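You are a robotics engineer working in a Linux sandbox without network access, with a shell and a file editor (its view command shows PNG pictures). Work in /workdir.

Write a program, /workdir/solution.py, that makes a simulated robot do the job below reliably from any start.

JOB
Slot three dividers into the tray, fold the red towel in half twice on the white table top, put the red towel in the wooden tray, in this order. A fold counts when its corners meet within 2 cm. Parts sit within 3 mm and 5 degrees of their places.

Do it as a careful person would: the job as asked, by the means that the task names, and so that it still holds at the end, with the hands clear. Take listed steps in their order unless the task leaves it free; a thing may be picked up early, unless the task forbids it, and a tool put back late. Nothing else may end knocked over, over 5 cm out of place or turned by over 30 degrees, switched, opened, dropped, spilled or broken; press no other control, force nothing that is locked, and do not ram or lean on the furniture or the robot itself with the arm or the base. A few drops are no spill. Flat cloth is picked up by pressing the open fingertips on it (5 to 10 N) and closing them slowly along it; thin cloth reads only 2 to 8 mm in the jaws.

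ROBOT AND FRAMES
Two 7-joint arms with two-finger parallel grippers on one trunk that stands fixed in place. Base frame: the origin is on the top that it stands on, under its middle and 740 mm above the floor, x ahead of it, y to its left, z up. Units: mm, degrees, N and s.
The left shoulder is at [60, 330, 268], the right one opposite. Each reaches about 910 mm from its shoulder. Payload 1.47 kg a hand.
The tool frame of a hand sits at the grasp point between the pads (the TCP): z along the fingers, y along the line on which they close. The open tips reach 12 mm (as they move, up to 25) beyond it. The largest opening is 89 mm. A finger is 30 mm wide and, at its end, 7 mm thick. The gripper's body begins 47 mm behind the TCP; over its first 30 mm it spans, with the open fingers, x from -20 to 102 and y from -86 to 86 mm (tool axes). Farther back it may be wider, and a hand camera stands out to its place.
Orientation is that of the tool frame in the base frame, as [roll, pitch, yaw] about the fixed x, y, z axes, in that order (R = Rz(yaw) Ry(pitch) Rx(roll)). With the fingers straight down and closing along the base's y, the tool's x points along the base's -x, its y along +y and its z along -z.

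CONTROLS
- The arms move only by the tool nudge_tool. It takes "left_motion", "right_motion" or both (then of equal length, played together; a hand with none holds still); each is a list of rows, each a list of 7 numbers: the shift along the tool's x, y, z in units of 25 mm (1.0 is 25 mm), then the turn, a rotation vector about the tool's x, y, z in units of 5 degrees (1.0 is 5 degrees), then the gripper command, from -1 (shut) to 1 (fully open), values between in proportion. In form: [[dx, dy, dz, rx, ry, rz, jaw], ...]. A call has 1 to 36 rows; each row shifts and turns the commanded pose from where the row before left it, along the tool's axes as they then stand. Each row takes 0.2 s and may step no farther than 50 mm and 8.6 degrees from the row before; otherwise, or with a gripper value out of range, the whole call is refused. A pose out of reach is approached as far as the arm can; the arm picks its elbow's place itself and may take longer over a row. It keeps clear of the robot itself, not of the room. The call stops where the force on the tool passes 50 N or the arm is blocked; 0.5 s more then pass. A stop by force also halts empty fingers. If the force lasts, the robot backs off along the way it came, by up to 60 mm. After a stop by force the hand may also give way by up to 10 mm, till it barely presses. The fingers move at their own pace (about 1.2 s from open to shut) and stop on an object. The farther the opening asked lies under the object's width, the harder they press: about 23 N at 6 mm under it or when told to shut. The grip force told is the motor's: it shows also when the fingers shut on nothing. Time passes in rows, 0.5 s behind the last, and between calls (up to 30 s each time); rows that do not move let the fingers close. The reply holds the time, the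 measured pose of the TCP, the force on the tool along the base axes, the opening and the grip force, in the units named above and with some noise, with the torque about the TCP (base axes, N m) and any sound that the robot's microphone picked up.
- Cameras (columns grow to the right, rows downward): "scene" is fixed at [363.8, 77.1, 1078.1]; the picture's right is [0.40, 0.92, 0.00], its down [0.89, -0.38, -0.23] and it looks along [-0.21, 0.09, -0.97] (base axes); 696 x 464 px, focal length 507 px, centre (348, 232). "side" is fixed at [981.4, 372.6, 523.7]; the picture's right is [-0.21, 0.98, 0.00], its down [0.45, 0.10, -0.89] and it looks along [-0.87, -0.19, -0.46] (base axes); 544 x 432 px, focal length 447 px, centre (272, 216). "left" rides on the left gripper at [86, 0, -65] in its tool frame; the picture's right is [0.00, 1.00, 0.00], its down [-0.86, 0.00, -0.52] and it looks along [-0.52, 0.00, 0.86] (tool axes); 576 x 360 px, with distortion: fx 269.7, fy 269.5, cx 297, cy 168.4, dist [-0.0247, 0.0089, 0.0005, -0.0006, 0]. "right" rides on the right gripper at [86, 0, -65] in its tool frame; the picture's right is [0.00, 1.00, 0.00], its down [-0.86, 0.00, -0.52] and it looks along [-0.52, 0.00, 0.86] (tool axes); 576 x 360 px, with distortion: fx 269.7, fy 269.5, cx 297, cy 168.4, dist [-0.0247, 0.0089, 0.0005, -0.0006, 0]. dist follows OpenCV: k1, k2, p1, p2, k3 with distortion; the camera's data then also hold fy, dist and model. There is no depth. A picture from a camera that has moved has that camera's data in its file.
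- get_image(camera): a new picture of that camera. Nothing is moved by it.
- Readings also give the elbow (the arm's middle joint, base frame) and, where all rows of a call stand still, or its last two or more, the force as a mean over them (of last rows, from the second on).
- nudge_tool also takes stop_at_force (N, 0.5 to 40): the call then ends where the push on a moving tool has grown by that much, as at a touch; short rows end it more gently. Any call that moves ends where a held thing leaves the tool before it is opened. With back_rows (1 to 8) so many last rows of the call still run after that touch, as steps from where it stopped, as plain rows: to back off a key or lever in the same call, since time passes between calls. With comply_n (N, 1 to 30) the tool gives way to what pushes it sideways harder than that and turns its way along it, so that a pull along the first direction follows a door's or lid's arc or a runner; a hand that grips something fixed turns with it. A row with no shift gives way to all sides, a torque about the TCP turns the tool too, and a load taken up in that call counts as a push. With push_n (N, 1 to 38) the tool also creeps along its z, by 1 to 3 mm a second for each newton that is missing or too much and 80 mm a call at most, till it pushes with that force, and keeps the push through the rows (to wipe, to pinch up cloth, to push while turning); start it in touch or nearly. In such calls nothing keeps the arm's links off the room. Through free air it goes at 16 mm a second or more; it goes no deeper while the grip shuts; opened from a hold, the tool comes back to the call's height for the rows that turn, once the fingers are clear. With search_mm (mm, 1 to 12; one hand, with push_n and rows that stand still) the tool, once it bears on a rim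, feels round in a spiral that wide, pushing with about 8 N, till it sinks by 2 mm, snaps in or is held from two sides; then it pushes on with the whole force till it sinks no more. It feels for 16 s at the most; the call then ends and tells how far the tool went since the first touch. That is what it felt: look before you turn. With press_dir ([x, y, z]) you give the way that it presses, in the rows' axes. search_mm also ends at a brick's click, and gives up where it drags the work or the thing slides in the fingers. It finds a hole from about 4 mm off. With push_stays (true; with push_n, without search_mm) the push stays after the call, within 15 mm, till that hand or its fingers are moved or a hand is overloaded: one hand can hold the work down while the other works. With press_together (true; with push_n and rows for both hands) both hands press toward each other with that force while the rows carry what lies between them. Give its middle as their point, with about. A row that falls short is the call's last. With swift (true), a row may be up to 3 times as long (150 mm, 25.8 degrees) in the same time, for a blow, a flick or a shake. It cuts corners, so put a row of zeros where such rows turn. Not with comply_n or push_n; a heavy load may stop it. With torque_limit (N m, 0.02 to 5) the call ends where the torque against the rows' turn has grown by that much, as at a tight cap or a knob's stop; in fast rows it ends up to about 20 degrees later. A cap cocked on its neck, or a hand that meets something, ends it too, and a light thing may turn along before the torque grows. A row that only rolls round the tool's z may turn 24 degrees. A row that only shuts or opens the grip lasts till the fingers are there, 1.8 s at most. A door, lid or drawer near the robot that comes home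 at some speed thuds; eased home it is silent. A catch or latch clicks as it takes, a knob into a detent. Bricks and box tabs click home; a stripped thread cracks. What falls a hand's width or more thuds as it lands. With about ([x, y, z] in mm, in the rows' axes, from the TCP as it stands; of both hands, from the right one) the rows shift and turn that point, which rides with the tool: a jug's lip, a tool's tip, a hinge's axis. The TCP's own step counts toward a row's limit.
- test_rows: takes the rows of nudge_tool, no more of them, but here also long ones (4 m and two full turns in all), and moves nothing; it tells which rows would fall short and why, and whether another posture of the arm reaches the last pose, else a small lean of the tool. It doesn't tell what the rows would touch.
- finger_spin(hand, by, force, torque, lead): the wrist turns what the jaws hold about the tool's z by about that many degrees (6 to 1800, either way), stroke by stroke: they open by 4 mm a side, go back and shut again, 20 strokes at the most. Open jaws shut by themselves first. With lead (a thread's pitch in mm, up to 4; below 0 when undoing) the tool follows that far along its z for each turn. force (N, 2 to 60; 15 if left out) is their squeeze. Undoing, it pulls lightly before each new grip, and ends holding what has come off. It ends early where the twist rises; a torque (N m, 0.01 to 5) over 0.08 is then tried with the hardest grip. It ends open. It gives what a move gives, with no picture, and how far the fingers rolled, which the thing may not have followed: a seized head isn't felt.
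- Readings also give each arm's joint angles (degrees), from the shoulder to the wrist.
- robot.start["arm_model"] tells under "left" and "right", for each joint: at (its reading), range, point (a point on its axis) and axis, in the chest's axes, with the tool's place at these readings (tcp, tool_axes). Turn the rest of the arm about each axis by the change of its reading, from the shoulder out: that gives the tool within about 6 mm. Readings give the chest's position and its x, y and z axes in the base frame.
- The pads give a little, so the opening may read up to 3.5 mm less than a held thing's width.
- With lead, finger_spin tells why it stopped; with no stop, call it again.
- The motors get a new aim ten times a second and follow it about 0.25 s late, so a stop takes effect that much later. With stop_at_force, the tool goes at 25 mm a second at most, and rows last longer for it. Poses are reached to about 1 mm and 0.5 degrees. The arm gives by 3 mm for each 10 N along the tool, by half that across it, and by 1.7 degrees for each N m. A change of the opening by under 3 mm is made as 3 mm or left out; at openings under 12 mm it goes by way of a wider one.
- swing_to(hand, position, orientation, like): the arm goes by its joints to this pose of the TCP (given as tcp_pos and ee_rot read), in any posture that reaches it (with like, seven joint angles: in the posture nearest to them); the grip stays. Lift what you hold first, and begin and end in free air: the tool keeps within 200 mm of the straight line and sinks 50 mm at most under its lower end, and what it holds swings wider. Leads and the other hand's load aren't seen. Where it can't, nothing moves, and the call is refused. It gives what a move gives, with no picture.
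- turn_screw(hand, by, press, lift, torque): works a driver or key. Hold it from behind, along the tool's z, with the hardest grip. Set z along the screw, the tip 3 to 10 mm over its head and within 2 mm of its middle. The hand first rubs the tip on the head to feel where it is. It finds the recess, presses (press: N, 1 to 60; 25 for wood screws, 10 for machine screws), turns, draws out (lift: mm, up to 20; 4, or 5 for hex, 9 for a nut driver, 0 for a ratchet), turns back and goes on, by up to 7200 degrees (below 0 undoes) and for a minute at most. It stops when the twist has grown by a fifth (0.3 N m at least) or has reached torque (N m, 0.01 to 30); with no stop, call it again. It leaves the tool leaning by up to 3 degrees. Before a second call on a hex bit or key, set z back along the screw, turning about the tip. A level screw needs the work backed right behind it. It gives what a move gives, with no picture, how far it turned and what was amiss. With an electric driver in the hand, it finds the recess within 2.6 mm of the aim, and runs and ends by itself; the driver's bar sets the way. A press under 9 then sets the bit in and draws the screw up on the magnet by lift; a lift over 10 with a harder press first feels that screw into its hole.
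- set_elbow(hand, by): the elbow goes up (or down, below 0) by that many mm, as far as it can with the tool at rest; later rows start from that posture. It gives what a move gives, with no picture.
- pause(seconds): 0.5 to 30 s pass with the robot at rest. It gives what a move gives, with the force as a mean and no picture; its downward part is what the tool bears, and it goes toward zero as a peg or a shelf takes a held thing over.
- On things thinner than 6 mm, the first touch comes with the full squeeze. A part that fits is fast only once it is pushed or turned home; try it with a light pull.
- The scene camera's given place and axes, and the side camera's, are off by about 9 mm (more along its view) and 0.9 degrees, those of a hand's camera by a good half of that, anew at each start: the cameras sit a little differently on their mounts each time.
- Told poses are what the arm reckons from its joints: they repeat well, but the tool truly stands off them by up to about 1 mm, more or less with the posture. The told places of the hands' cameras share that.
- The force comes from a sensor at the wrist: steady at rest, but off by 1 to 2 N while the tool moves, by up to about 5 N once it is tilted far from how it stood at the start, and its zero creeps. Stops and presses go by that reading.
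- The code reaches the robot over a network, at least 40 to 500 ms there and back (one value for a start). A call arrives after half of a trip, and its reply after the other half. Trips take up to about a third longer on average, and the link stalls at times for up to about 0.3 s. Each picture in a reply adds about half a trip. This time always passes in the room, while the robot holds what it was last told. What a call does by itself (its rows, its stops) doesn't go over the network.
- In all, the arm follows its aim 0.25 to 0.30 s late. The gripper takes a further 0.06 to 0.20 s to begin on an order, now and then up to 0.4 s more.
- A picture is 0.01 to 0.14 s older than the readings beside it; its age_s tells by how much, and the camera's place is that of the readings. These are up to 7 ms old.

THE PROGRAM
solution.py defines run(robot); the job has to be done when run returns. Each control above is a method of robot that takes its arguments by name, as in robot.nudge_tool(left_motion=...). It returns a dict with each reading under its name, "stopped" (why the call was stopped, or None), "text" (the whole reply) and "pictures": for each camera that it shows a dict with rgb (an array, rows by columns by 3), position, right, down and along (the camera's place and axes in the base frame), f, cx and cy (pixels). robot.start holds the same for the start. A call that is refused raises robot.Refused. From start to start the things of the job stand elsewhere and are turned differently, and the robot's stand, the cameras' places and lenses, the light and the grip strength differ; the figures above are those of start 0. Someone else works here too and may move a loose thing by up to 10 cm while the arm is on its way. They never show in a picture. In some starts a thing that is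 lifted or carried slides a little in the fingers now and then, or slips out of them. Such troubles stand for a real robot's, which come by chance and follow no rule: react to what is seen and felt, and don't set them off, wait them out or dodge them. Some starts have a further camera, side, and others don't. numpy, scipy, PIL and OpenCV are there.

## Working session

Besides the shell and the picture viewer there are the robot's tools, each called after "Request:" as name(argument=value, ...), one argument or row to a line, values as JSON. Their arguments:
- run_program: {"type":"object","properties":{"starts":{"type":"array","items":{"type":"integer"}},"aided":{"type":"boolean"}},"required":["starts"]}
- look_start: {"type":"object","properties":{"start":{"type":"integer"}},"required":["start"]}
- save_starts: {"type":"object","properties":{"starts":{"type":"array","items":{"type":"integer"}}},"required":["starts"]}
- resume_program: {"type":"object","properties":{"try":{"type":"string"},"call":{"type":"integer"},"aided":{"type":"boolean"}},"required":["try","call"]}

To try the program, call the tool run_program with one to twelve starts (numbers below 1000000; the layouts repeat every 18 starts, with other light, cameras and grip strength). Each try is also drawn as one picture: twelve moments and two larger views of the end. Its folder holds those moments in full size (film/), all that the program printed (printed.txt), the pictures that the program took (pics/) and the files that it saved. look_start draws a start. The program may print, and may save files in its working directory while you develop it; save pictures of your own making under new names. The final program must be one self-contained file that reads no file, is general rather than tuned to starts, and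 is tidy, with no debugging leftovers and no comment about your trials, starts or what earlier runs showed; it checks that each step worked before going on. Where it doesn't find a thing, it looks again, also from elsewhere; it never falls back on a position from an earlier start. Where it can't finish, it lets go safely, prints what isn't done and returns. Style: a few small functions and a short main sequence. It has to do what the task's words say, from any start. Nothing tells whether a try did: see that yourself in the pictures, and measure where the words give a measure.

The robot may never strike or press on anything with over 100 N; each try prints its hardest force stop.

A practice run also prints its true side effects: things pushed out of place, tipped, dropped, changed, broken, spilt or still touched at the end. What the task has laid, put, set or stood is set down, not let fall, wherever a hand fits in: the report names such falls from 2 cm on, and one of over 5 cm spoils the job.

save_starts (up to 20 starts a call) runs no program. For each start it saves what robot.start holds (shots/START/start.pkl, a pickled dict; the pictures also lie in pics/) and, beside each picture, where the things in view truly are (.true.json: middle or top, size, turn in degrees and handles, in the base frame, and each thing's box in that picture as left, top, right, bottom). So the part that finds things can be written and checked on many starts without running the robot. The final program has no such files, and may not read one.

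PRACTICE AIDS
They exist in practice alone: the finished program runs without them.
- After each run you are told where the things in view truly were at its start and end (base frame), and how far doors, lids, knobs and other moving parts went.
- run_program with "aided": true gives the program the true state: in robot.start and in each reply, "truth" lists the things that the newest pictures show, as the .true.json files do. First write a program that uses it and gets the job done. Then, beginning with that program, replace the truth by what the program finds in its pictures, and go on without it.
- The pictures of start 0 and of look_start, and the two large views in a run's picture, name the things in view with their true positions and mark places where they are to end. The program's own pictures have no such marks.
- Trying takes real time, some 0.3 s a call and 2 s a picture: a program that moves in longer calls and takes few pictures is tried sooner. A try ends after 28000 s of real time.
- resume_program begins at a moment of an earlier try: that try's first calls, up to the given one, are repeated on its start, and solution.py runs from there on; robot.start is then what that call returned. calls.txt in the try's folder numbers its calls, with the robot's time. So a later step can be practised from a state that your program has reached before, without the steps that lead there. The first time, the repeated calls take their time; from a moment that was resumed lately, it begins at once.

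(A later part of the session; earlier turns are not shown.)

```bash
cd /workdir && ls dev && cat dev/xs.py && wc -l dev/*.py solution.py
```

```text
base.py
cam.py
dbg.py
div.py
dv.py
e1.py
e10.py
e11.py
e12.py
e13.py
e14.py
e15.py
e2.py
e3.py
e4.py
e5.py
e6.py
e7.py
e8.py
e9.py
geo.py
l7.py
last.sh
lg.py
lib0.py
lib1.py
lib1_old.py
mk.sh
mont.py
mounts.pkl
oc.py
ov.py
ov2.py
sv.py
t1.py
t10.py
t11.py
t12.py
t13.py
t14.py
t15.py
t16.py
t2.py
t3.py
t4.py
t5.py
t6.py
t7.py
t8.py
t9.py
tc.py
tow.py
tow0.py
tow1.py
tow2.py
tv.py
tv_old.py
var.json
vis0.py
vis1.py
x1.py
x10.py
x11.py
x12.py
x13.py
x14.py
x15.py
x16.py
x2.py
x3.py
x4.py
x5.py
x6.py
x7.py
x8.py
x9.py
xl.py
xp.py
xr.py
xr2.py
xs.py
zz.py
def tipz(w): return np.interp(w, [0, 30, 60, 89], [25.5, 24.5, 21, 14])

@guarded
def run(robot):
    rig = resumed(robot); rig.truth = robot.start.get('truth', [])
    h = 'left'
    def side_view():
        rig.shift(h, 130)
        rig.swing(h, [330, 290, 110, -90, 30]); rig.picture(h, 'sideview')
    side_view()
    rig.jaw[h] = 0
    for x, tip, y0 in ((355, 13, 140), (240, 13, 145), (365, 9, 165)):
        rig.swing(h, [x, y0, 100, 0]); rig.grip({h: 0})
        rig.move({h: [x, y0, 25.5 + tip, 0]}, 14)
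        rig.move({h: [x, 225, 25.5 + tip, 0]}, 7); rig.picture(h, 'swept')
        rig.move({h: [x, 235, 90, 0]}, 14); rig.picture(h, 'lifted')
    rig.grip({h: OPEN})
    side_view()
    28 dev/base.py
   151 dev/cam.py
    61 dev/dbg.py
   222 dev/div.py
    97 dev/dv.py
    15 dev/e1.py
    69 dev/e10.py
    24 dev/e11.py
    20 dev/e12.py
    16 dev/e13.py
    13 dev/e14.py
    16 dev/e15.py
    14 dev/e2.py
    23 dev/e3.py
    20 dev/e4.py
    14 dev/e5.py
    30 dev/e6.py
    21 dev/e7.py
    56 dev/e8.py
    14 dev/e9.py
    23 dev/geo.py
     8 dev/l7.py
     9 dev/lg.py
    63 dev/lib0.py
   222 dev/lib1.py
   155 dev/lib1_old.py
    16 dev/mont.py
    12 dev/oc.py
    14 dev/ov.py
    17 dev/ov2.py
    12 dev/sv.py
    16 dev/t1.py
     8 dev/t10.py
    15 dev/t11.py
    15 dev/t12.py
     4 dev/t13.py
    20 dev/t14.py
     7 dev/t15.py
     6 dev/t16.py
    69 dev/t2.py
    43 dev/t3.py
    23 dev/t4.py
    14 dev/t5.py
    31 dev/t6.py
    16 dev/t7.py
     9 dev/t8.py
    13 dev/t9.py
    21 dev/tc.py
   344 dev/tow.py
   110 dev/tow0.py
   270 dev/tow1.py
   246 dev/tow2.py
   136 dev/tv.py
    88 dev/tv_old.py
    72 dev/vis0.py
    86 dev/vis1.py
    25 dev/x1.py
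    37 dev/x10.py
    16 dev/x11.py
    20 dev/x12.py
    16 dev/x13.py
    19 dev/x14.py
     6 dev/x15.py
     9 dev/x16.py
    19 dev/x2.py
    23 dev/x3.py
    46 dev/x4.py
    14 dev/x5.py
    27 dev/x6.py
     7 dev/x7.py
    19 dev/x8.py
    25 dev/x9.py
    23 dev/xl.py
    36 dev/xp.py
    60 dev/xr.py
    65 dev/xr2.py
    18 dev/xs.py
     8 dev/zz.py
  1029 solution.py
  4724 total
```

Request:
resume_program(
  try="076_start8",
  call=207,
  aided=true,
)

```text
start 8: the program ran to its end; ended at 425 s after 28 calls; force stops 0; side effects: none; picture: runs/077_start8/film.png
truly, at the start (base frame, mm): tray divider middle [262.0, -159.0, 30.0], turned 145.0 degrees; tray divider middle [284.0, -126.0, 30.0], turned 145.0 degrees; tray divider middle [307.0, -93.0, 30.0], turned 145.0 degrees; red towel middle [210.0, 162.0, 20.0], its own corners [[270.0, 258.0, 1.0], [165.0, 260.0, 3.0], [83.0, 53.0, 1.0], [297.0, 104.0, 1.0]], 28% lying open; white table top top [100.0, 200.0, 0.0], turned 90.0 degrees; wooden tray top [274.0, 550.0, 6.0], turned 90.0 degrees; wooden tray middle [222.0, 550.0, 20.0], turned 90.0 degrees; slotted block middle [284.0, -126.0, 11.0], turned 145.0 degrees
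truly, at the end (base frame, mm): tray divider middle [262.0, -159.0, 30.0], turned 145.0 degrees; tray divider middle [284.0, -126.0, 30.0], turned 145.0 degrees; tray divider middle [307.0, -93.0, 30.0], turned 145.0 degrees; red towel middle [327.0, 148.0, 5.0], its own corners [[424.0, 232.0, 10.0], [428.0, 224.0, 1.0], [424.0, 234.0, 1.0], [423.0, 210.0, 24.0]], 26% lying open; white table top top [100.0, 200.0, 0.0], turned 90.0 degrees; wooden tray top [274.0, 550.0, 6.0], turned 90.0 degrees; wooden tray middle [222.0, 550.0, 20.0], turned 90.0 degrees; slotted block middle [284.0, -126.0, 11.0], turned 145.0 degrees
```

```bash
cd /workdir && cat runs/077_start8/printed.txt | cut -c1-220 | head -60; ls runs/077_start8 runs/077_start8/pics | head -60; cat dev/ov.py dev/sv.py dev/zz.py
```

```text
runs/077_start8:
calls.txt
film
film.png
log.txt
pics
printed.txt
snap_001_left_sideview.pkl
snap_002_left_swept.pkl
snap_003_left_lifted.pkl
snap_004_left_swept.pkl
snap_005_left_lifted.pkl
snap_006_left_swept.pkl
snap_007_left_lifted.pkl
snap_008_left_sideview.pkl
solution.py

runs/077_start8/pics:
249_left.json
249_left.png
252_left.json
252_left.png
258_left.json
258_left.png
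260_left.json
260_left.png
265_left.json
265_left.png
267_left.json
267_left.png
273_left.json
273_left.png
275_left.json
275_left.png
279_left.json
279_left.png
# ortho views: ov.py runs cols pats size res [cx]
exec(open('/workdir/dev/base.py').read())
cols=int(sys.argv[2]); S=int(sys.argv[4]) if len(sys.argv)>4 else 600; res=float(sys.argv[5]) if len(sys.argv)>5 else 2.
ims=[];labs=[]
for f in files(sys.argv[1],sys.argv[3]):
    s,pic=load(f); C=own(s); o=towel_outline(pic)
    c=(o.min(0)+o.max(0))/2 if o is not None else np.array([300,0.])
    im=ortho(pic,c,S,res)
    if C is not None:
        for i,q in enumerate(pic.hit(pic.project(C),2)):
            u,v=((q[:2]-c+S/2)/res).astype(int)[::-1].tolist()
            cv2.circle(im,(u,v),2,(0,255,0),-1); cv2.putText(im,str(i),(u+5,v),0,.5,(255,0,0),1)
    ims.append(im); labs.append(f.split('/')[-2].split('_start')[1]+' '+f.split('/')[-1][5:-4].replace('left','L').replace('right','R')+' @%d,%d'%(c[0],c[1]))
mont(ims,'/workdir/view/a.png',cols,1,labs)
# raw snaps: sv.py runs cols pats scale
exec(open('/workdir/dev/base.py').read())
cols=int(sys.argv[2]); sc=float(sys.argv[4]) if len(sys.argv)>4 else 1
ims=[];labs=[]
for f in files(sys.argv[1],sys.argv[3]):
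    s,pic=load(f); C=own(s); im=pic.data['rgb'][:,:,::-1]; k=sc*(.78 if 'scene' in f else 1)
    im=cv2.resize(np.clip(im*(200/np.percentile(im,90)),0,255).astype(np.uint8),None,fx=k,fy=k,interpolation=cv2.INTER_AREA)
    if C is not None:
        for i,(u,v) in enumerate((pic.project(C)*k).clip(-999,2999).astype(int).tolist()):
            cv2.circle(im,(u,v),2,(0,255,0),-1); cv2.putText(im,str(i),(u+5,v),0,.5,(255,0,0),1)
    ims.append(im); labs.append(f.split('/')[-2].split('_start')[1]+' '+f.split('/')[-1][5:-4])
mont(ims,'/workdir/view/a.png',cols,1,labs)
exec(open('/workdir/dev/base.py').read())
ims=[]
for f in sys.argv[2:]:
    f,box_=f.split('@'); f=glob.glob('/workdir/runs/'+f)[0]
    s,pic=load(f); im=pic.data['rgb'][:,:,::-1]; x0,y0,x1,y1=map(int,box_.split(','))
    im=np.clip(im*(210/np.percentile(im,90)),0,255).astype(np.uint8)[y0:y1,x0:x1]
    k=float(sys.argv[1])/im.shape[0]; ims.append(cv2.resize(im,None,fx=k,fy=k,interpolation=cv2.INTER_CUBIC)[:int(sys.argv[1])])
h=min(i.shape[0] for i in ims); cv2.imwrite('/workdir/view/a.png',np.hstack([i[:h] for i in ims]))
```

```bash
cd /workdir && cat dev/lib1.py dev/dbg.py dev/xr.py
```

```text
from collections import namedtuple
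from functools import cached_property
from itertools import chain, product

import numpy as np
import cv2
from scipy.ndimage import gaussian_filter1d, map_coordinates, minimum_filter1d
from scipy.optimize import least_squares
from scipy.spatial.transform import Rotation

HANDS = ('left', 'right')
SHOULDER = {'left': np.array([60., 330.]), 'right': np.array([60., -330.])}
OTHER = {'left': 'right', 'right': 'left'}
SIDE = {'left': 1, 'right': -1}
OPEN = 89.


class Setback(Exception):
    """A step that didn't work out."""


def need(condition, otherwise):
    if not condition:
        raise Setback(otherwise)


def wrap(angle, period=360.):
    return (angle + period / 2) % period - period / 2


def heading_near(line, heading):
    """Of a line's two ways, the one nearer to a heading."""
    return heading + wrap(line - heading, 180)


def bearing(v):
    return np.degrees(np.arctan2(v[1], v[0]))


def unit(angle):
    return np.array([np.cos(np.radians(angle)), np.sin(np.radians(angle))])


def quadrant(angle):
    """A way and the way to its left, as columns."""
    return unit(angle + np.array([0, 90]))


def attitude(heading, pitch=0., roll=0.):
    """Tool axes: fingers down, camera side toward `heading`, fingers swung that way by `pitch` and to its left by `roll`."""
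    return Rotation.from_euler('ZXY', [heading, 180 + roll, pitch], degrees=True).as_matrix()


def angles_of(axes):
    heading, roll, pitch = Rotation.from_matrix(axes @ attitude(0)).as_euler('ZXY', degrees=True)
    return np.array([heading, -pitch, roll])


def full(pose):
    return np.r_[pose, 0., 0.][:6]


def lean(hand, point):
    """Outward tilt of the tool for points that an upright tool doesn't reach."""
    v = point[:2] - SHOULDER[hand]
    beyond = max(0., np.hypot(np.hypot(*v) - 76, point[2] - 22) - 625)
    within = max(0., np.interp(point[2], [40, 160], [215, 290]) - np.hypot(*v)) * min(1., 1.3 * unit(bearing(v))[0] ** 2)
    return Rotation.from_rotvec(np.r_[unit(bearing(v) - 90), 0] * (.28 * beyond - .2 * within), degrees=True).as_matrix()


def tool_axes(hand, pose):
    return lean(hand, pose) @ attitude(*pose[3:])


def pose_of(hand, point, axes):
    return np.r_[point, angles_of(lean(hand, point).T @ axes)]


class Rig:
    def __init__(self, robot):
        self.robot, self.state = robot, robot.start
        self.jaw = {hand: OPEN for hand in HANDS}
        self.mount = {}

    def call(self, name, **args):
        reply = getattr(self.robot, name)(**args)
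        if 't' in reply:
            self.state = reply
        return reply

    def read(self, hand, what):
        return np.array(self.state[f'{hand}_{what}'], float)

    def holds(self, hand):
        return self.jaw[hand] == 0 and self.read(hand, 'gripper_width') > .45

    def holders(self):
        return [hand for hand in HANDS if self.holds(hand)]

    def axes(self, hand):
        return Rotation.from_euler('xyz', self.read(hand, 'ee_rot'), degrees=True).as_matrix()

    def pose(self, hand):
        """[x, y, z, heading, pitch, roll]"""
        return pose_of(hand, self.read(hand, 'tcp_pos'), self.axes(hand))

    def polar(self, hand, pose):
        v = pose[:2] - SHOULDER[hand]
        return np.array([np.hypot(*v), bearing(v), pose[2], wrap(pose[3] - bearing(v)), *pose[4:]])

    def path(self, hand, goal, arc, n):
        a, b = self.polar(hand, self.pose(hand)), self.polar(hand, goal)
        s = np.linspace(0, 1, n + 1)[:, None]
        q = a + (b - a) * s
        xy = SHOULDER[hand] + q[:, :1] * unit(q[:, 1]).T if arc else self.pose(hand)[:2] * (1 - s) + goal[:2] * s
        return np.c_[xy, q[:, 2], q[:, 1] + q[:, 3], q[:, 4:]]

    def follow(self, paths, **options):
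        """Run the hands through lists of poses, in step."""
        frames = {hand: [(self.read(hand, 'tcp_pos'), self.axes(hand))] + [(pose[:3], tool_axes(hand, pose)) for pose in path]
                  for hand, path in paths.items()}
        legs = [[(q - p, R, Rotation.from_matrix(R.T @ Q).as_rotvec(degrees=True)) for (p, R), (q, Q) in zip(f, f[1:])]
                for f in frames.values()]
        rows = []
        for leg in zip(*legs):
            n = int(max(max(np.linalg.norm(shift) / 49, np.linalg.norm(spin) / 8.4) for shift, _, spin in leg)) + 1
            rows += [[np.r_[shift @ R @ turn(spin * i / n) / 25 / n, spin / 5 / n, 2 * self.jaw[hand] / OPEN - 1].tolist()
                      for hand, (shift, R, spin) in zip(paths, leg)] for i in range(n)]
        for i in range(0, len(rows), 36):
            motions = {f'{hand}_motion': list(motion) for hand, motion in zip(paths, zip(*rows[i:i + 36]))}
            stopped = self.call('nudge_tool', **motions, **options)['stopped']
            if stopped:
                return stopped

    def move(self, goals, step=45., arc=False, **options):
        """Move hands to their goals together, straight or round their shoulders; tells whether they got there."""
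        goals = {hand: full(goal) for hand, goal in goals.items()}
        for _ in range(3):
            legs = np.concatenate([np.diff(self.path(hand, goal, arc, 20), axis=0) for hand, goal in goals.items()])
            n = int(20 * max(np.linalg.norm(legs[:, :3], axis=1).max() / step, np.abs(legs[:, 3:]).sum(1).max() / 7.5)) + 1
            holding = self.holders()
            stopped = self.follow({hand: self.path(hand, goal, arc, n)[1:] for hand, goal in goals.items()}, **options)
            if not stopped or 'left the tool' not in stopped or self.holders() != holding:
                break
        return not stopped and all(np.linalg.norm(self.pose(hand)[:3] - goal[:3]) < 15 for hand, goal in goals.items())

    def shift(self, hand, z, step=30., **options):
        pose = self.pose(hand)
        pose[2] = z
        return self.move({hand: pose}, step, **options)

    def posture(self, hand, pose):
        """Joint angles for a pose, with the elbow in the upright plane through the shoulder."""
        model = self.robot.start['arm_model'][hand]
        points, axes = np.array(model['point']), np.array(model['axis'])
        target = pose[:3] - self.robot.start['chest position']

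        def miss(free):
            turns = Rotation.from_rotvec(axes * (np.insert(free, 2, 0) - model['at'])[:, None], degrees=True).as_matrix()
            p, R = np.array(model['tcp']), np.array(model['tool_axes']).T
            for point, turn in zip(points[::-1], turns[::-1]):
                p, R = point + turn @ (p - point), turn @ R
            return np.r_[p - target, 100 * (R - tool_axes(hand, pose)).ravel()]

        sign = -axes[0, 2]
        _, azimuth, _, twist = self.polar(hand, pose)[:4]
        return np.insert(least_squares(miss, [-sign * azimuth, -10, 130, 0, 60, sign * twist]).x, 2, 0)

    def swing(self, hand, goal, spin=0.):
        """Go to a pose by the joints, or straight in from the free middle; `spin` turns the shoulder under an upright upper arm."""
        def reached(pose):
            angles = Rotation.from_matrix(tool_axes(hand, pose)).as_euler('xyz', degrees=True)
            like = self.posture(hand, pose) + spin * np.array([1, 0, -1, 0, 0, 0, 0])
            try:
                return self.call('swing_to', hand=hand, position=pose[:3].tolist(), orientation=angles.tolist(), like=like.tolist())
            except self.robot.Refused as e:
                log('REFUSED', hand, pose, e) #D
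                return None

        goal = full(goal)
        sweep = abs(self.polar(hand, goal)[1] - self.polar(hand, self.pose(hand))[1])
        if not all(map(reached, self.path(hand, goal, True, int(sweep // 70) + 1)[1:])):
            if goal[1] * SIDE[hand] < 0:
                reached(np.r_[270, .35 * goal[1], max(goal[2], 170), goal[3:]])
            self.move({hand: goal}, arc=goal[1] * SIDE[hand] > 0, stop_at_force=10)

    def grip(self, openings, rows=1, drift=(0., 0.), roll=0., **options):
        """Set the jaws, while the hands shift by `drift` on the level and the fingers swing that way by `roll`."""
        motions = {}
        for hand, opening in openings.items():
            shift = np.r_[drift, 0] @ self.axes(hand) / 25 / rows
            steps = np.linspace(self.jaw[hand], opening, rows + 1)[1:]
            motions[f'{hand}_motion'] = [np.r_[shift, roll * np.sign(shift[1]) / 5 / rows, 0, 0, 2 * s / OPEN - 1].tolist() for s in steps]
            self.jaw[hand] = opening
        return self.call('nudge_tool', **motions, **options)['stopped']

    def calibrate(self):
        """Park the hands and find out how their cameras sit."""
        for hand in sorted(HANDS, key=lambda hand: -SIDE[hand] * self.pose(hand)[1]):
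            self.park(hand)
            self.mount[hand] = find_mount([shot['pictures'][hand] for shot in (self.robot.start, self.call('get_image', camera=hand))])[0]

    def picture(self, hand):
        data = self.call('get_image', camera=hand)['pictures'][hand]
        tool, mount = np.array([data['right'], data['down'], data['along']]).T @ LENS_AXES, self.mount[hand]
        return Picture(data, self.read(hand, 'tcp_pos') + tool @ (LENS_AT + mount[:3]), LENS_AXES @ (tool @ turn(mount[3:])).T)

    def look(self, hand, spot, height, heading=0., pitch=12.):
        """Picture from `height` above `spot`, between the open fingers."""
        if self.jaw[hand] != OPEN:
            self.grip({hand: OPEN})
        self.swing(hand, [*(np.r_[spot[:2], height] - attitude(heading, pitch) @ LENS_AT), heading, pitch])
        return self.picture(hand)

    def park(self, hand):
        self.swing(hand, [*(SHOULDER[hand] + 300 * unit(30 * SIDE[hand])), 400, 0, 10])

    def stand_clear(self, hand):
        """Park with the upper arm upright, which leaves the most room beside the arm's foot."""
        pose = [*(SHOULDER[hand] + 460 * unit(20 * SIDE[hand])), 440, 20 * SIDE[hand]]
        if np.linalg.norm(self.pose(hand)[:3] - pose[:3]) > 10:
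            self.swing(hand, pose, 85 * SIDE[hand])


import pickle, json, time, sys
np.set_printoptions(precision=1, suppress=True, linewidth=200)
_LOG = open('log.txt', 'w'); _N = [0]; _C = [0]
np.set_printoptions(legacy='1.25')
def log(*a): print(*a, file=_LOG, flush=True)
def things(rig, name): return [t for t in getattr(rig, 'truth', []) if t['name'] == name]
def tw(rig, tag=''):
    t = things(rig, 'red towel')
    log('  T', tag, 't', rig.state['t'], 'call', _C[0], t and (np.array(t[0]['own_corners']).astype(int).tolist(), t[0]['lies_open'], t[0]['top_z'], 'spread', int(np.linalg.norm(np.array(t[0]['own_corners'])[:, None] - t[0]['own_corners'], axis=2).max())))
_picture = Rig.picture
def _saved(rig, hand, tag=None):
    pic = _picture(rig, hand); _N[0] += 1
    f = sys._getframe(1)
    while f.f_code.co_name in ('look', 'view', 'survey', '<dictcomp>', '<listcomp>'): f = f.f_back
    tag = tag or f.f_code.co_name.replace('_', '')
    pickle.dump({**rig.state, 'pictures': {hand: pic.data}, 'truth': getattr(rig, 'truth', []), 'place': (pic.position, pic.axes)}, open(f'snap_{_N[0]:03d}_{hand}_{tag}.pkl', 'wb'))
    log('  P', _N[0], tag, 'call', _C[0]) if any(k in tag for k in ('tray', 'divider', 'lookouts')) else tw(rig, f'#{_N[0]} {tag}')
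    return pic
Rig.picture = _saved
def show(rig, tag=''):
    log('  S', tag, 't', rig.state['t'], 'call', _C[0], *[f"| {h[0]} {rig.pose(h).round().astype(int)} F{rig.state[h+'_wrist_force']} w{rig.state[h+'_gripper_width']}" for h in HANDS], (rig.state['stopped'] or '')[:60])
def resumed(robot):
    g = Rig(robot); start = int(__import__('os').getcwd().split('start')[-1])
    S0 = pickle.load(open(f'/workdir/shots/{start}/start.pkl', 'rb'))
    robot.start['arm_model'] = S0['arm_model']
    g.mount = {h: find_mount([S0['pictures'][h]])[0] for h in HANDS}
    g.jaw = {h: (0 if g.read(h, 'grasp_force') > 5 else float(g.read(h, 'gripper_width'))) for h in HANDS}
    return g
_call = Rig.call
def _logged(self, name, **args):
    _C[0] += 1
    r = _call(self, name, **args)
    if 'truth' in r: self.truth = r['truth']
    for h in HANDS:
        if h + '_elbow' in r and r[h + '_elbow'][0] < -160: log('ELBOW', name, h, r[h + '_elbow'], [int(v) for v in r[h + '_joint angles']])
    if r.get('stopped') and 'as was asked' not in r['stopped']: log('STOP', r.get('t'), r['stopped'][:150])
    for line in r.get('text', '').split('\n'):
        if ('short' in line or 'out of reach' in line) and name != 'get_image': log('SHORT', r.get('t'), line[:200])
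    return r
Rig.call = _logged
def truth(g, tag):
    r = g.call('get_image', camera='scene'); _N[0] += 1
    pickle.dump({**g.state, **r}, open(f'snap_{_N[0]:03d}_scene_{tag}.pkl', 'wb'))
    tw(g, f'#{_N[0]} {tag}'); t = things(g, 'red towel')
    return np.array(t[0]['own_corners']) if t else None
def guarded(f):
    def run(robot):
        try: f(robot)
        except Exception:
            import traceback; log(traceback.format_exc()[-1500:]); print('crashed')
    return run
START = int(__import__('os').getcwd().split('start')[-1]) if 'start' in __import__('os').getcwd() else -1
def variant():
    n = json.load(open('/workdir/dev/var.json')); json.dump(n + 1, open('/workdir/dev/var.json', 'w')); log('VARIANT', n)
    return n
def dv(rig, hand=None):
    for t in things(rig, 'tray divider') + [t for t in things(rig, 'wooden tray') if 'centre' in t]:
        if hand and t['name'] == 'tray divider' and t['centre'][2] < 60: continue
        log('   true', t['name'][:4], t['centre'], t['yaw'], t['tilt'], hand and t['name'] == 'tray divider' and rig.axes(hand).T @ (t['centre'] - rig.read(hand, 'tcp_pos')) or '' if False else (rig.axes(hand).T @ (t['centre'] - rig.read(hand, 'tcp_pos')) if hand else ''))
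def outer_corner(outline, ways):
    way = outline @ ways
    tip = way[way.sum(1).argmax()]
    return ways @ np.percentile(way[np.linalg.norm(way - tip, axis=1) < 35], 85, axis=0)

def second_fold(rig, side):
    near, far = HANDS[::side]
    out, inset, pitch = {near: -1, far: 1}, {near: 8, far: 44}, {near: 0, far: -10}
    outline = towel_outline(rig.look(near, [380, 80 * side], 300), 3)
    ends = {hand: outer_corner(outline, np.diag([out[hand], -side])) for hand in out}
    need(pinch(rig, {hand: [*(ends[hand] + [-inset[hand] * out[hand] + 4 * (hand == far), 23 * side]), 90 - 90 * out[hand], pitch[hand]] for hand in out}, 52, 7, (0, side), 3, 7.5), 'missed')
    rig.picture(far, 'pinched')
    span = rig.pose(far)[0] - rig.pose(near)[0]
    reach = ends[far][0] - rig.pose(far)[0]
    bite = np.mean([(rig.pose(hand)[1] - ends[hand][1]) * side for hand in out]); log('bite', bite)
    aim = {near: np.array([208., 190 * side]), far: np.array([208. + span, 190 * side])}

    def at(short, z, roll=0):
        return {hand: [*(aim[hand] - [0, short * side]), z, 90 - 90 * out[hand], pitch[hand], -roll * side * out[hand] * (1 if hand == far else .5)] for hand in out}

    carry(rig, [at(180, 95), at(200, 162), at(162, 135)])
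    for short, z in ((100, 85),):
        carry(rig, [at(short, z)], 10)
        seen = {hand: outer_corner(towel_outline(rig.picture(hand)), np.diag([out[hand], side])) for hand in out}
        log('seen', seen)
        aim = {far: seen[far] - [reach, 0], near: np.array([seen[far][0] - reach - span, seen[near][1]])}
    carry(rig, [at(bite + 16, 58, 15), at(bite - 8, 38, 25)], 8)
    rig.picture(far, 'laid'); show(rig)
    rig.grip(dict.fromkeys(HANDS, 30), 3)
    rig.move(at(bite - 12, 85, 10), 10)
    rig.picture(far, 'off')
    rig.move(at(90, 220))
    rig.park(far)
    rig.look(near, [370, 110 * side], 250)

def stow(rig, side, place):
    hand = HANDS[::side][0]
    centre, heading, size, _ = rectangle(towel_outline(rig.look(hand, [370, 110 * side], 300), 5))
    log('packet', centre, heading, size)
    spot = centre - (size[1] / 2 - 28) * unit(heading + 90 * side)
    need(pinch(rig, {hand: [*spot, heading + 180]}, 72, 6, unit(heading + 90 * side), 4.5), 'the folded towel was not caught')
    rig.picture(hand, 'spine')
    def at(xy, z, h): return {hand: [*xy, z, h]}
    mid = np.array([290., 150 * side])
    for a in (0, 30, 60, 90, 120, 150, 180):
        h = 180 * side + a * side
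        carry(rig, [at(mid + [0, a / 3 * side] + (55 + a / 4) * unit(h + 90 * side), 55, h)], 14)
    rig.picture(hand, 'turned')
    carry(rig, [at([place[0], 390 * side], 100, 0), at([place[0], 470 * side], 100, 0)], 12)
    rig.picture(hand, 'rim')
    carry(rig, [at([place[0], 510 * side], 80, 0), at([place[0], 545 * side], 60, 0), at([place[0], 590 * side], 42, 0)], 10)
    rig.picture(hand, 'in')
    rig.grip({hand: 36}, 3)
    rig.move(at([place[0], 590 * side], 110, 0), 12)
    rig.look(hand, place + [40, 0], 280)

@guarded
def run(robot):
    rig = resumed(robot); rig.truth = robot.start.get('truth', [])
    second_fold(rig, 1)
```

```bash
cd /workdir && cat dev/tow.py
```

```text
# ---------------------------------------------------------------- handling the towel
# `side` is 1 where the tray stands on the left and -1 where it stands on the right.
MIDDLE = 150.       # of the free part of the table, toward the tray


def abreast(x, middle, span, z, splay=85.):
    return {hand: [x, middle + SIDE[hand] * span / 2, z, SIDE[hand] * splay] for hand in HANDS}


def carry(rig, waypoints, step=14.):
    """Move the hands that hold the towel through waypoints."""
    for goals in waypoints:
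        need(rig.move(goals, step) and all(map(rig.holds, goals)), 'the towel slipped or was out of reach')


def pinch(rig, spots, span, force, toward=(0., 0.), roll=0., most=OPEN):
    """Press open fingertips on the cloth and close them along it; `spots` gives x, y, heading and maybe pitch for each hand."""
    def at(z):
        return {hand: np.r_[spot[:2], z, np.r_[spot[2:], 0][:2], roll * np.dot(toward, unit(spot[2] + 90))] for hand, spot in spots.items()}

    for hand in spots:
        rig.jaw[hand] = span
        rig.swing(hand, at(120)[hand])
    need(rig.move(at(48), 25), 'the hand did not reach the towel')
    rig.move(at(8), 4, stop_at_force=4)
    rig.grip(dict.fromkeys(spots, span), 4, push_n=force)
    if rig.grip(dict.fromkeys(spots, 0), 13, np.multiply(toward, span / 2 - 2), 1.3 * roll, push_n=force):
        rig.grip(dict.fromkeys(spots, 0), 3, push_n=force)
    show(rig, 'closed') #D
    for _ in range(3):
        jammed = [hand for hand in spots if rig.read(hand, 'gripper_width') > most]
        if jammed:
            rig.move({hand: rig.pose(hand) + [0, 0, 3, 0, 0, 0] for hand in jammed})
            rig.grip(dict.fromkeys(jammed, 23), 3, np.multiply(toward, 6))
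            rig.grip(dict.fromkeys(jammed, 23), 3, push_n=force)
            rig.grip(dict.fromkeys(jammed, 0), 6, np.multiply(toward, -5), push_n=force)
            show(rig, 'again') #D
    rig.move({hand: np.r_[rig.pose(hand)[:2], pose[2:5]] for hand, pose in at(48).items()}, 8)
    show(rig, 'pinched') #D
    return all(map(rig.holds, spots))


def stretch(rig, middle, span, most, height):
    """Lift the towel with both hands and part them until it is taut; gives their distance."""
    def pull():
        return (rig.read('right', 'wrist_force')[1] - rig.read('left', 'wrist_force')[1]) / 2

    carry(rig, [abreast(350, middle, span, height)], 25)
    slack = pull()
    while span < most and pull() < slack + .8:
        span += 6
        carry(rig, [abreast(350, middle, span, height)])
    show(rig, f'taut {span}') #D
    return span - 6


def find_towel(rig, side):
    """A point well inside the towel, wherever it lies."""
    near, far = HANDS[::side]
    for hand, spot in ((near, [400, 150 * side]), (near, [330, 520 * side]), (far, [400, -250 * side])):
        rig.park(OTHER[hand])
        try:
            outline = np.float32(towel_outline(rig.look(hand, spot, 450), 12))
        except Setback:
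            continue
        spots = [p for p in grid(np.arange(0, 560, 10), np.arange(-700, 700, 10)).reshape(-1, 2) if np.linalg.norm(p - SHOULDER[near]) > 210]
        return max(spots, key=lambda p: cv2.pointPolygonTest(outline, p, True))
    raise Setback('the towel is not in view')


def take_up(rig, side):
    """Get the towel into one hand, from any state."""
    near, far = HANDS[::side]
    if len(rig.holders()) == 2:
        back = max(0, min(rig.pose(hand)[0] for hand in HANDS) - 320)
        rig.move({hand: rig.pose(hand) - np.eye(6)[0] * back for hand in HANDS}, 20)
        rig.grip({far: OPEN})
    for hand in (far, near):
        rig.shift(hand, max(180, rig.pose(hand)[2]))
    if rig.holders():
        return
    xy = find_towel(rig, side)
    heading = bearing(xy - SHOULDER[near])
    rig.park(far)
    rig.swing(near, [*xy, 130, heading])
    for z in (52, 42):
        rig.grip({near: 50})
        rig.move({near: [*xy, z, heading]}, 15)
        rig.grip({near: 0})
        show(rig, 'heap') #D
        if rig.holds(near):
            return
    need(pinch(rig, {near: [*xy, heading]}, 70, 8), 'the towel was not caught')


def hang(rig, hand, axis, twisted=0.):
    carry(rig, [{hand: [*axis, 690, bearing(axis - SHOULDER[hand]) + twisted, 20]}], 30)


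def take_lowest(rig, hand, axis):
    """Take the lowest tip of the hanging towel between the pads; gives its height, or None."""
    def view(heading, height):
        rig.swing(hand, [*(axis + 170 * unit(heading)), height, heading, -60])
        return rig.picture(hand)

    headings = SIDE[hand] * np.array([97, 76, 55])
    pic = view(headings[1], 360)
    rays = hanging_tips(pic)
    if not len(rays):
        return None
    height = pic.position[2] + rays[0, 2] / np.linalg.norm(rays[0, :2]) * np.linalg.norm(axis - pic.position[:2])
    for twisted in (65, -65, None):
        found = lowest_tip([view(heading, np.clip(height + 75, 260, 500)) for heading in headings], axis)
        log('lowest', found) #D
        if found:
            tip, widths = found[0], np.where(found[0][0] + 340 * unit(headings)[0] < 570, found[1], 99)
            if min(widths) < (33 if twisted == 65 else 48):
                break
        if twisted:
            hang(rig, OTHER[hand], axis, twisted * SIDE[hand])
            rig.call('pause', seconds=3.)
    if not found:
        return None
    heading = headings[np.argmin(widths)]
    rig.move({hand: [*(tip[:2] + 90 * unit(heading)), tip[2] + 10, heading, -90]})
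    rig.move({hand: [*(tip[:2] + 5 * unit(heading)), tip[2] + 10, heading, -90]}, 25)
    rig.grip({hand: 0})
    rig.shift(hand, tip[2] + 40, 20)
    show(rig, 'air') #D
    return tip[2] if rig.holds(hand) else None


def take_diagonal(rig, side):
    """Pass the towel from hand to hand by its lowest tip until two opposite corners are held."""
    axis = np.array([310, 70 * side])
    for _ in range(7):
        need(rig.holders(), 'the towel slipped')
        holder = rig.holders()[0]
        helper = OTHER[holder]
        rig.grip({helper: OPEN})
        rig.park(helper)
        rig.shift(holder, max(250, rig.pose(holder)[2]))
        hang(rig, holder, axis)
        height = take_lowest(rig, helper, axis)
        if height is None:
            continue
        length = 690 - height
        log('length', length) #D
        if length > 495:
            return
        rig.move(abreast(340, axis[1], length - 20, 450), 30)
        rig.move({holder: [340, axis[1] + SIDE[holder] * .35 * length, 450 - .3 * length, 85 * SIDE[holder]],
                  helper: [340, axis[1] - SIDE[holder] * .35 * length, 450 + .3 * length, 85 * SIDE[helper]]}, 30)
        if rig.holds(helper):
            rig.grip({holder: OPEN})
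    raise Setback('two opposite corners were not caught')


def free_corner(rig, hand):
    """The tip that lies farthest out on the table beside a hand that holds the towel's diagonal, or None."""
    x, y = rig.pose(hand)[:2]
    near = [tip for tip, _ in tips(towel_outline(rig.picture(hand))) if tip[0] > x + 40 and 110 < abs(tip[1] - y) < 265]
    return max(near, key=lambda tip: tip[0], default=None)


def take_edge(rig, side):
    """From the diagonal, lay a third corner out and take it, so that a short edge is held; gives each hand's corner."""
    middle = 140 * side
    span = stretch(rig, middle, 490, 545, 400)
    carry(rig, [abreast(x, middle, span, z) for x, z in ((545, 295), (300, 165), (260, 125))], 16)
    spots = {hand: spot for hand in HANDS if (spot := free_corner(rig, hand)) is not None}
    log('spots', spots) #D
    need(spots, 'no third corner lay free')
    keeper = max(spots, key=lambda hand: spots[hand][0])
    taker, spot = OTHER[keeper], spots[keeper]
    rig.move({taker: [215 + 45 * side * SIDE[taker], middle + SIDE[taker] * 175, 70, 85 * SIDE[taker]]}, 20)
    rig.grip({taker: 45})
    rig.shift(taker, 170)
    for opening, force, flaw in ((40, 7, 1.3), (46, 9, 1.7), (52, 10, 1.7)):
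        corner = corner_near(rig.look(taker, spot + [10, 0], 240, 0, 15), spot, taker)
        log('corner', corner) #D
        need(corner.flaw < flaw, 'no third corner lay free')
        spot, heading = corner.point, corner.inward + 180 + 45 * SIDE[taker]
        inset = np.array([20, 10 + opening / 2]) + .7 * max(0, corner.gap - 5)
        if pinch(rig, {taker: [*(spot + quadrant(heading) @ (inset * [-1, SIDE[taker]])), heading]}, opening, force):
            return {taker: corner.name, keeper: corner.name ^ 1}
    raise Setback('the third corner was not caught')


def let_go(rig, middle):
    rig.grip(dict.fromkeys(HANDS, 60))
    rig.move(abreast(280, middle, 420, 260, 45))


def lay_out(rig, middle):
    """Lay the towel, held by a short edge, flat on the table by drawing it backward."""
    carry(rig, [abreast(350, middle, 200, 200, 70)], 20)
    span = stretch(rig, middle, 240, 318, 480)
    need(span < 312, 'a long edge was taken for a short one')
    carry(rig, [abreast(555, middle, span, 455)])
    rig.call('pause', seconds=2.)
    carry(rig, [abreast(x, middle, span, z, 80) for x, z in ((335, 325), (270, 210), (190, 80))])
    let_go(rig, middle)


def front_end(rig, hand, middle):
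    """How far ahead the laid towel reaches; a part that hangs over the table's edge is seen at 45 degrees, as if flat."""
    def front(pic):
        outline = towel_outline(pic)
        return outline[np.abs(outline[:, 1] - middle) < 60, 0].max(initial=0)

    pic = rig.look(hand, [530, middle], 300, 0, 10)
    x = front(pic)
    beyond = pick(pic.colour[0], pic.project(lifted(grid([x + 20], middle + np.arange(-60, 60, 10)), 0)))
    log('front', x, np.median(beyond)) #D
    return front(rig.look(hand, [x + 155, middle], 115, 0, -25)) if np.median(beyond) < -.4 and x < 470 else x


def first_fold(rig, side, names):
    """Pinch the middles of both long edges, lift the towel so that its halves hang together, and lay it down."""
    near, far = HANDS[::side]
    middle, spots = MIDDLE * side, {}
    rig.park(far)
    centre = front_end(rig, near, middle) - LONG / 2
    rig.swing(near, abreast(280, middle, 420, 260, 45)[near])
    for hand in (near, far):
        guess, outward = np.array([centre, middle + SIDE[hand] * SHORT / 2]), 90 * SIDE[hand]
        found = stripe_at_edge(rig.look(hand, guess + 30 * unit(outward), 240, outward, 15), guess, outward)
        need(found, 'the towel did not lie flat')
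        point, outward = found
        spots[hand], centre = [*(point - 22 * unit(outward) + [4 if names[hand] > 1 else -4, 0]), outward], point[0]
    need(pinch(rig, spots, 46, 8), 'the long edges were not caught')
    span = stretch(rig, middle, 265, 300, 270)
    carry(rig, [abreast(515, middle, span, 250)])
    rig.call('pause', seconds=2.)
    truth(rig, 'double') #D
    carry(rig, [abreast(x, middle, span, z) for x, z in ((295, 130), (220, 40))])
    let_go(rig, middle)


def second_fold(rig, side):
    """Fold the doubled towel across in the same way; its open corner ends up ahead and toward the tray."""
    near, far = HANDS[::side]
    rig.park(far)
    centre, heading, size, filled = rectangle(towel_outline(rig.look(near, [400, MIDDLE * side], 340, 0, 8), 3))
    log('rect', centre, heading, size, filled) #D
    need(np.all(np.abs(size - [LONG / 2, SHORT + 5]) < [11, 18]) and filled > .95, 'the first fold was not true')
    span = size[0] - 20
    inner = centre - (size[0] / 2 - 12) * unit(heading)
    need(pinch(rig, {near: [*inner, heading + 180], far: [*(inner + span * unit(heading)), heading]}, OPEN, 8), 'the fold was not caught')

    def at(y, z, roll=0):
        return {near: [208, y * side, z, 180, 0, -roll * side], far: [208 + span, y * side, z, 0, 0, roll * side]}

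    carry(rig, [at(MIDDLE, 210), at(195, 205)], 12)
    rig.call('pause', seconds=2.)
    truth(rig, 'fourfold') #D
    carry(rig, [at(195, 175), at(95, 118, 10), at(30, 42, 25)], 10)
    rig.grip(dict.fromkeys(HANDS, 40), 4)
    rig.move(at(15, 110, 25), 12)
    rig.move(at(30, 220), 25)
    rig.park(far)


def touch(rig, hand, xy, heading):
    """Set the shut fingertips down lightly; gives the height of the TCP."""
    rig.swing(hand, [*xy, 100, heading])
    rig.grip({hand: 0})
    rig.move({hand: [*xy, 48, heading]}, 25)
    rig.move({hand: [*xy, 18, heading]}, 2.5, stop_at_force=2)
    show(rig, 'touch %.1f' % rig.pose(hand)[2]) #D
    return rig.pose(hand)[2]


def push_flush(rig, hand, corner, ways, short):
    """Push the layers flush at a corner, first across the towel and then along it."""
    z = None
    for way, other, depth in ((ways[:, 1], ways[:, 0], max(short[1], 0) + 16), (ways[:, 0], ways[:, 1], max(short[0], 0) + 10)):
        azimuth = bearing(corner - SHOULDER[hand])
        heading, start = azimuth + wrap(bearing(other) - azimuth, 180), corner + 15 * way - 13 * other
        z = z or touch(rig, hand, start, heading) + .4
        for out, up, step in ((0, 25, 25), (0, 0, 6), (-8 - depth, 0, 4), (0, 1, 6), (0, 25, 25)):
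            rig.move({hand: [*(start + out * way), z + up, heading]}, step)
        corner = corner - (depth - 5) * way
        truth(rig, 'pushed') #D


def rub_out(rig, hand, corner, ways, short):
    """Draw a top layer that falls short toward the corner, with hardly any pressure."""
    start, heading = corner - ways @ (short + 32), bearing(ways[:, 0])
    z = touch(rig, hand, start, heading) + 1.2
    rig.move({hand: [*start, z, heading]})
    rig.move({hand: [*(start + ways @ np.clip(2 * short - 5, 0, [12, 26])), z, heading]}, 4)
    rig.shift(hand, 70)


def square_up(rig, hand, corner, ways, name, floor):
    """Work the four corners together; those that lie hidden are met by the pushing finger, the others are seen."""
    flush = False
    for rounds in range(9):
        corner, short = corner_stack(rig.look(hand, corner + [10, 0], 240, 0, 15), ways, name, floor + 4)
        log('stack', corner, short) #D
        gap = np.linalg.norm(np.maximum(short, 0))
        if flush and gap < 10 + rounds * .8:
            return
        need(gap < 36, 'the corners of the fold lay apart')
        flush = gap < 9 or rounds % 3 == 2
        (push_flush if flush else rub_out)(rig, hand, corner, ways, short)
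    raise Setback('the corners of the fold lay apart')


def fold_towel(rig, side):
    """Fold the towel twice on the table; gives the names of the corners that lie on top and at the bottom."""
    near, far = HANDS[::side]
    take_up(rig, side)
    take_diagonal(rig, side)
    names = take_edge(rig, side)
    lay_out(rig, MIDDLE * side)
    first_fold(rig, side, names)
    second_fold(rig, side)
    square_up(rig, near, np.array([410, 150 * side]), np.diag([1., side]), 3 - names[near], 0)
    return 3 - names[near], 3 - names[far]


def stow_towel(rig, side, place, name):
    """Take the folded towel by its crease, sweep it over the tray's rim so that it trails flat, and lay it at `place`."""
    hand = HANDS[::side][0]
    centre, heading, size, _ = rectangle(towel_outline(rig.look(hand, [390, 90 * side], 300), 5))
    log('packet', centre, heading, size) #D
    spot = centre - (size[1] / 2 - 28) * unit(heading + 90 * side)
    need(pinch(rig, {hand: [*spot, heading]}, 72, 5), 'the folded towel was not caught')

    def at(across, z, roll):
        return {hand: [place[0], place[1] + across * side, z, 0, 0, -roll * side]}

    carry(rig, [{hand: [spot[0], spot[1] + 70 * side, 150, 0]}, {hand: [320, 250 * side, 230, 0]}, {hand: [290, 480 * side, 230, 0]}], 12)
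    truth(rig, 'hanging') #D
    carry(rig, [at(-95, 215, 30), at(-110, 170, 30), at(-20, 115, 30), at(45, 85, 30), at(72, 52, 25)], 9)
    truth(rig, 'laid') #D
    rig.grip({hand: 36}, 4)
    rig.move(at(85, 120, 25), 10)
    square_up(rig, hand, place + [107, -50 * side], np.diag([1., -side]), name, 6)
```

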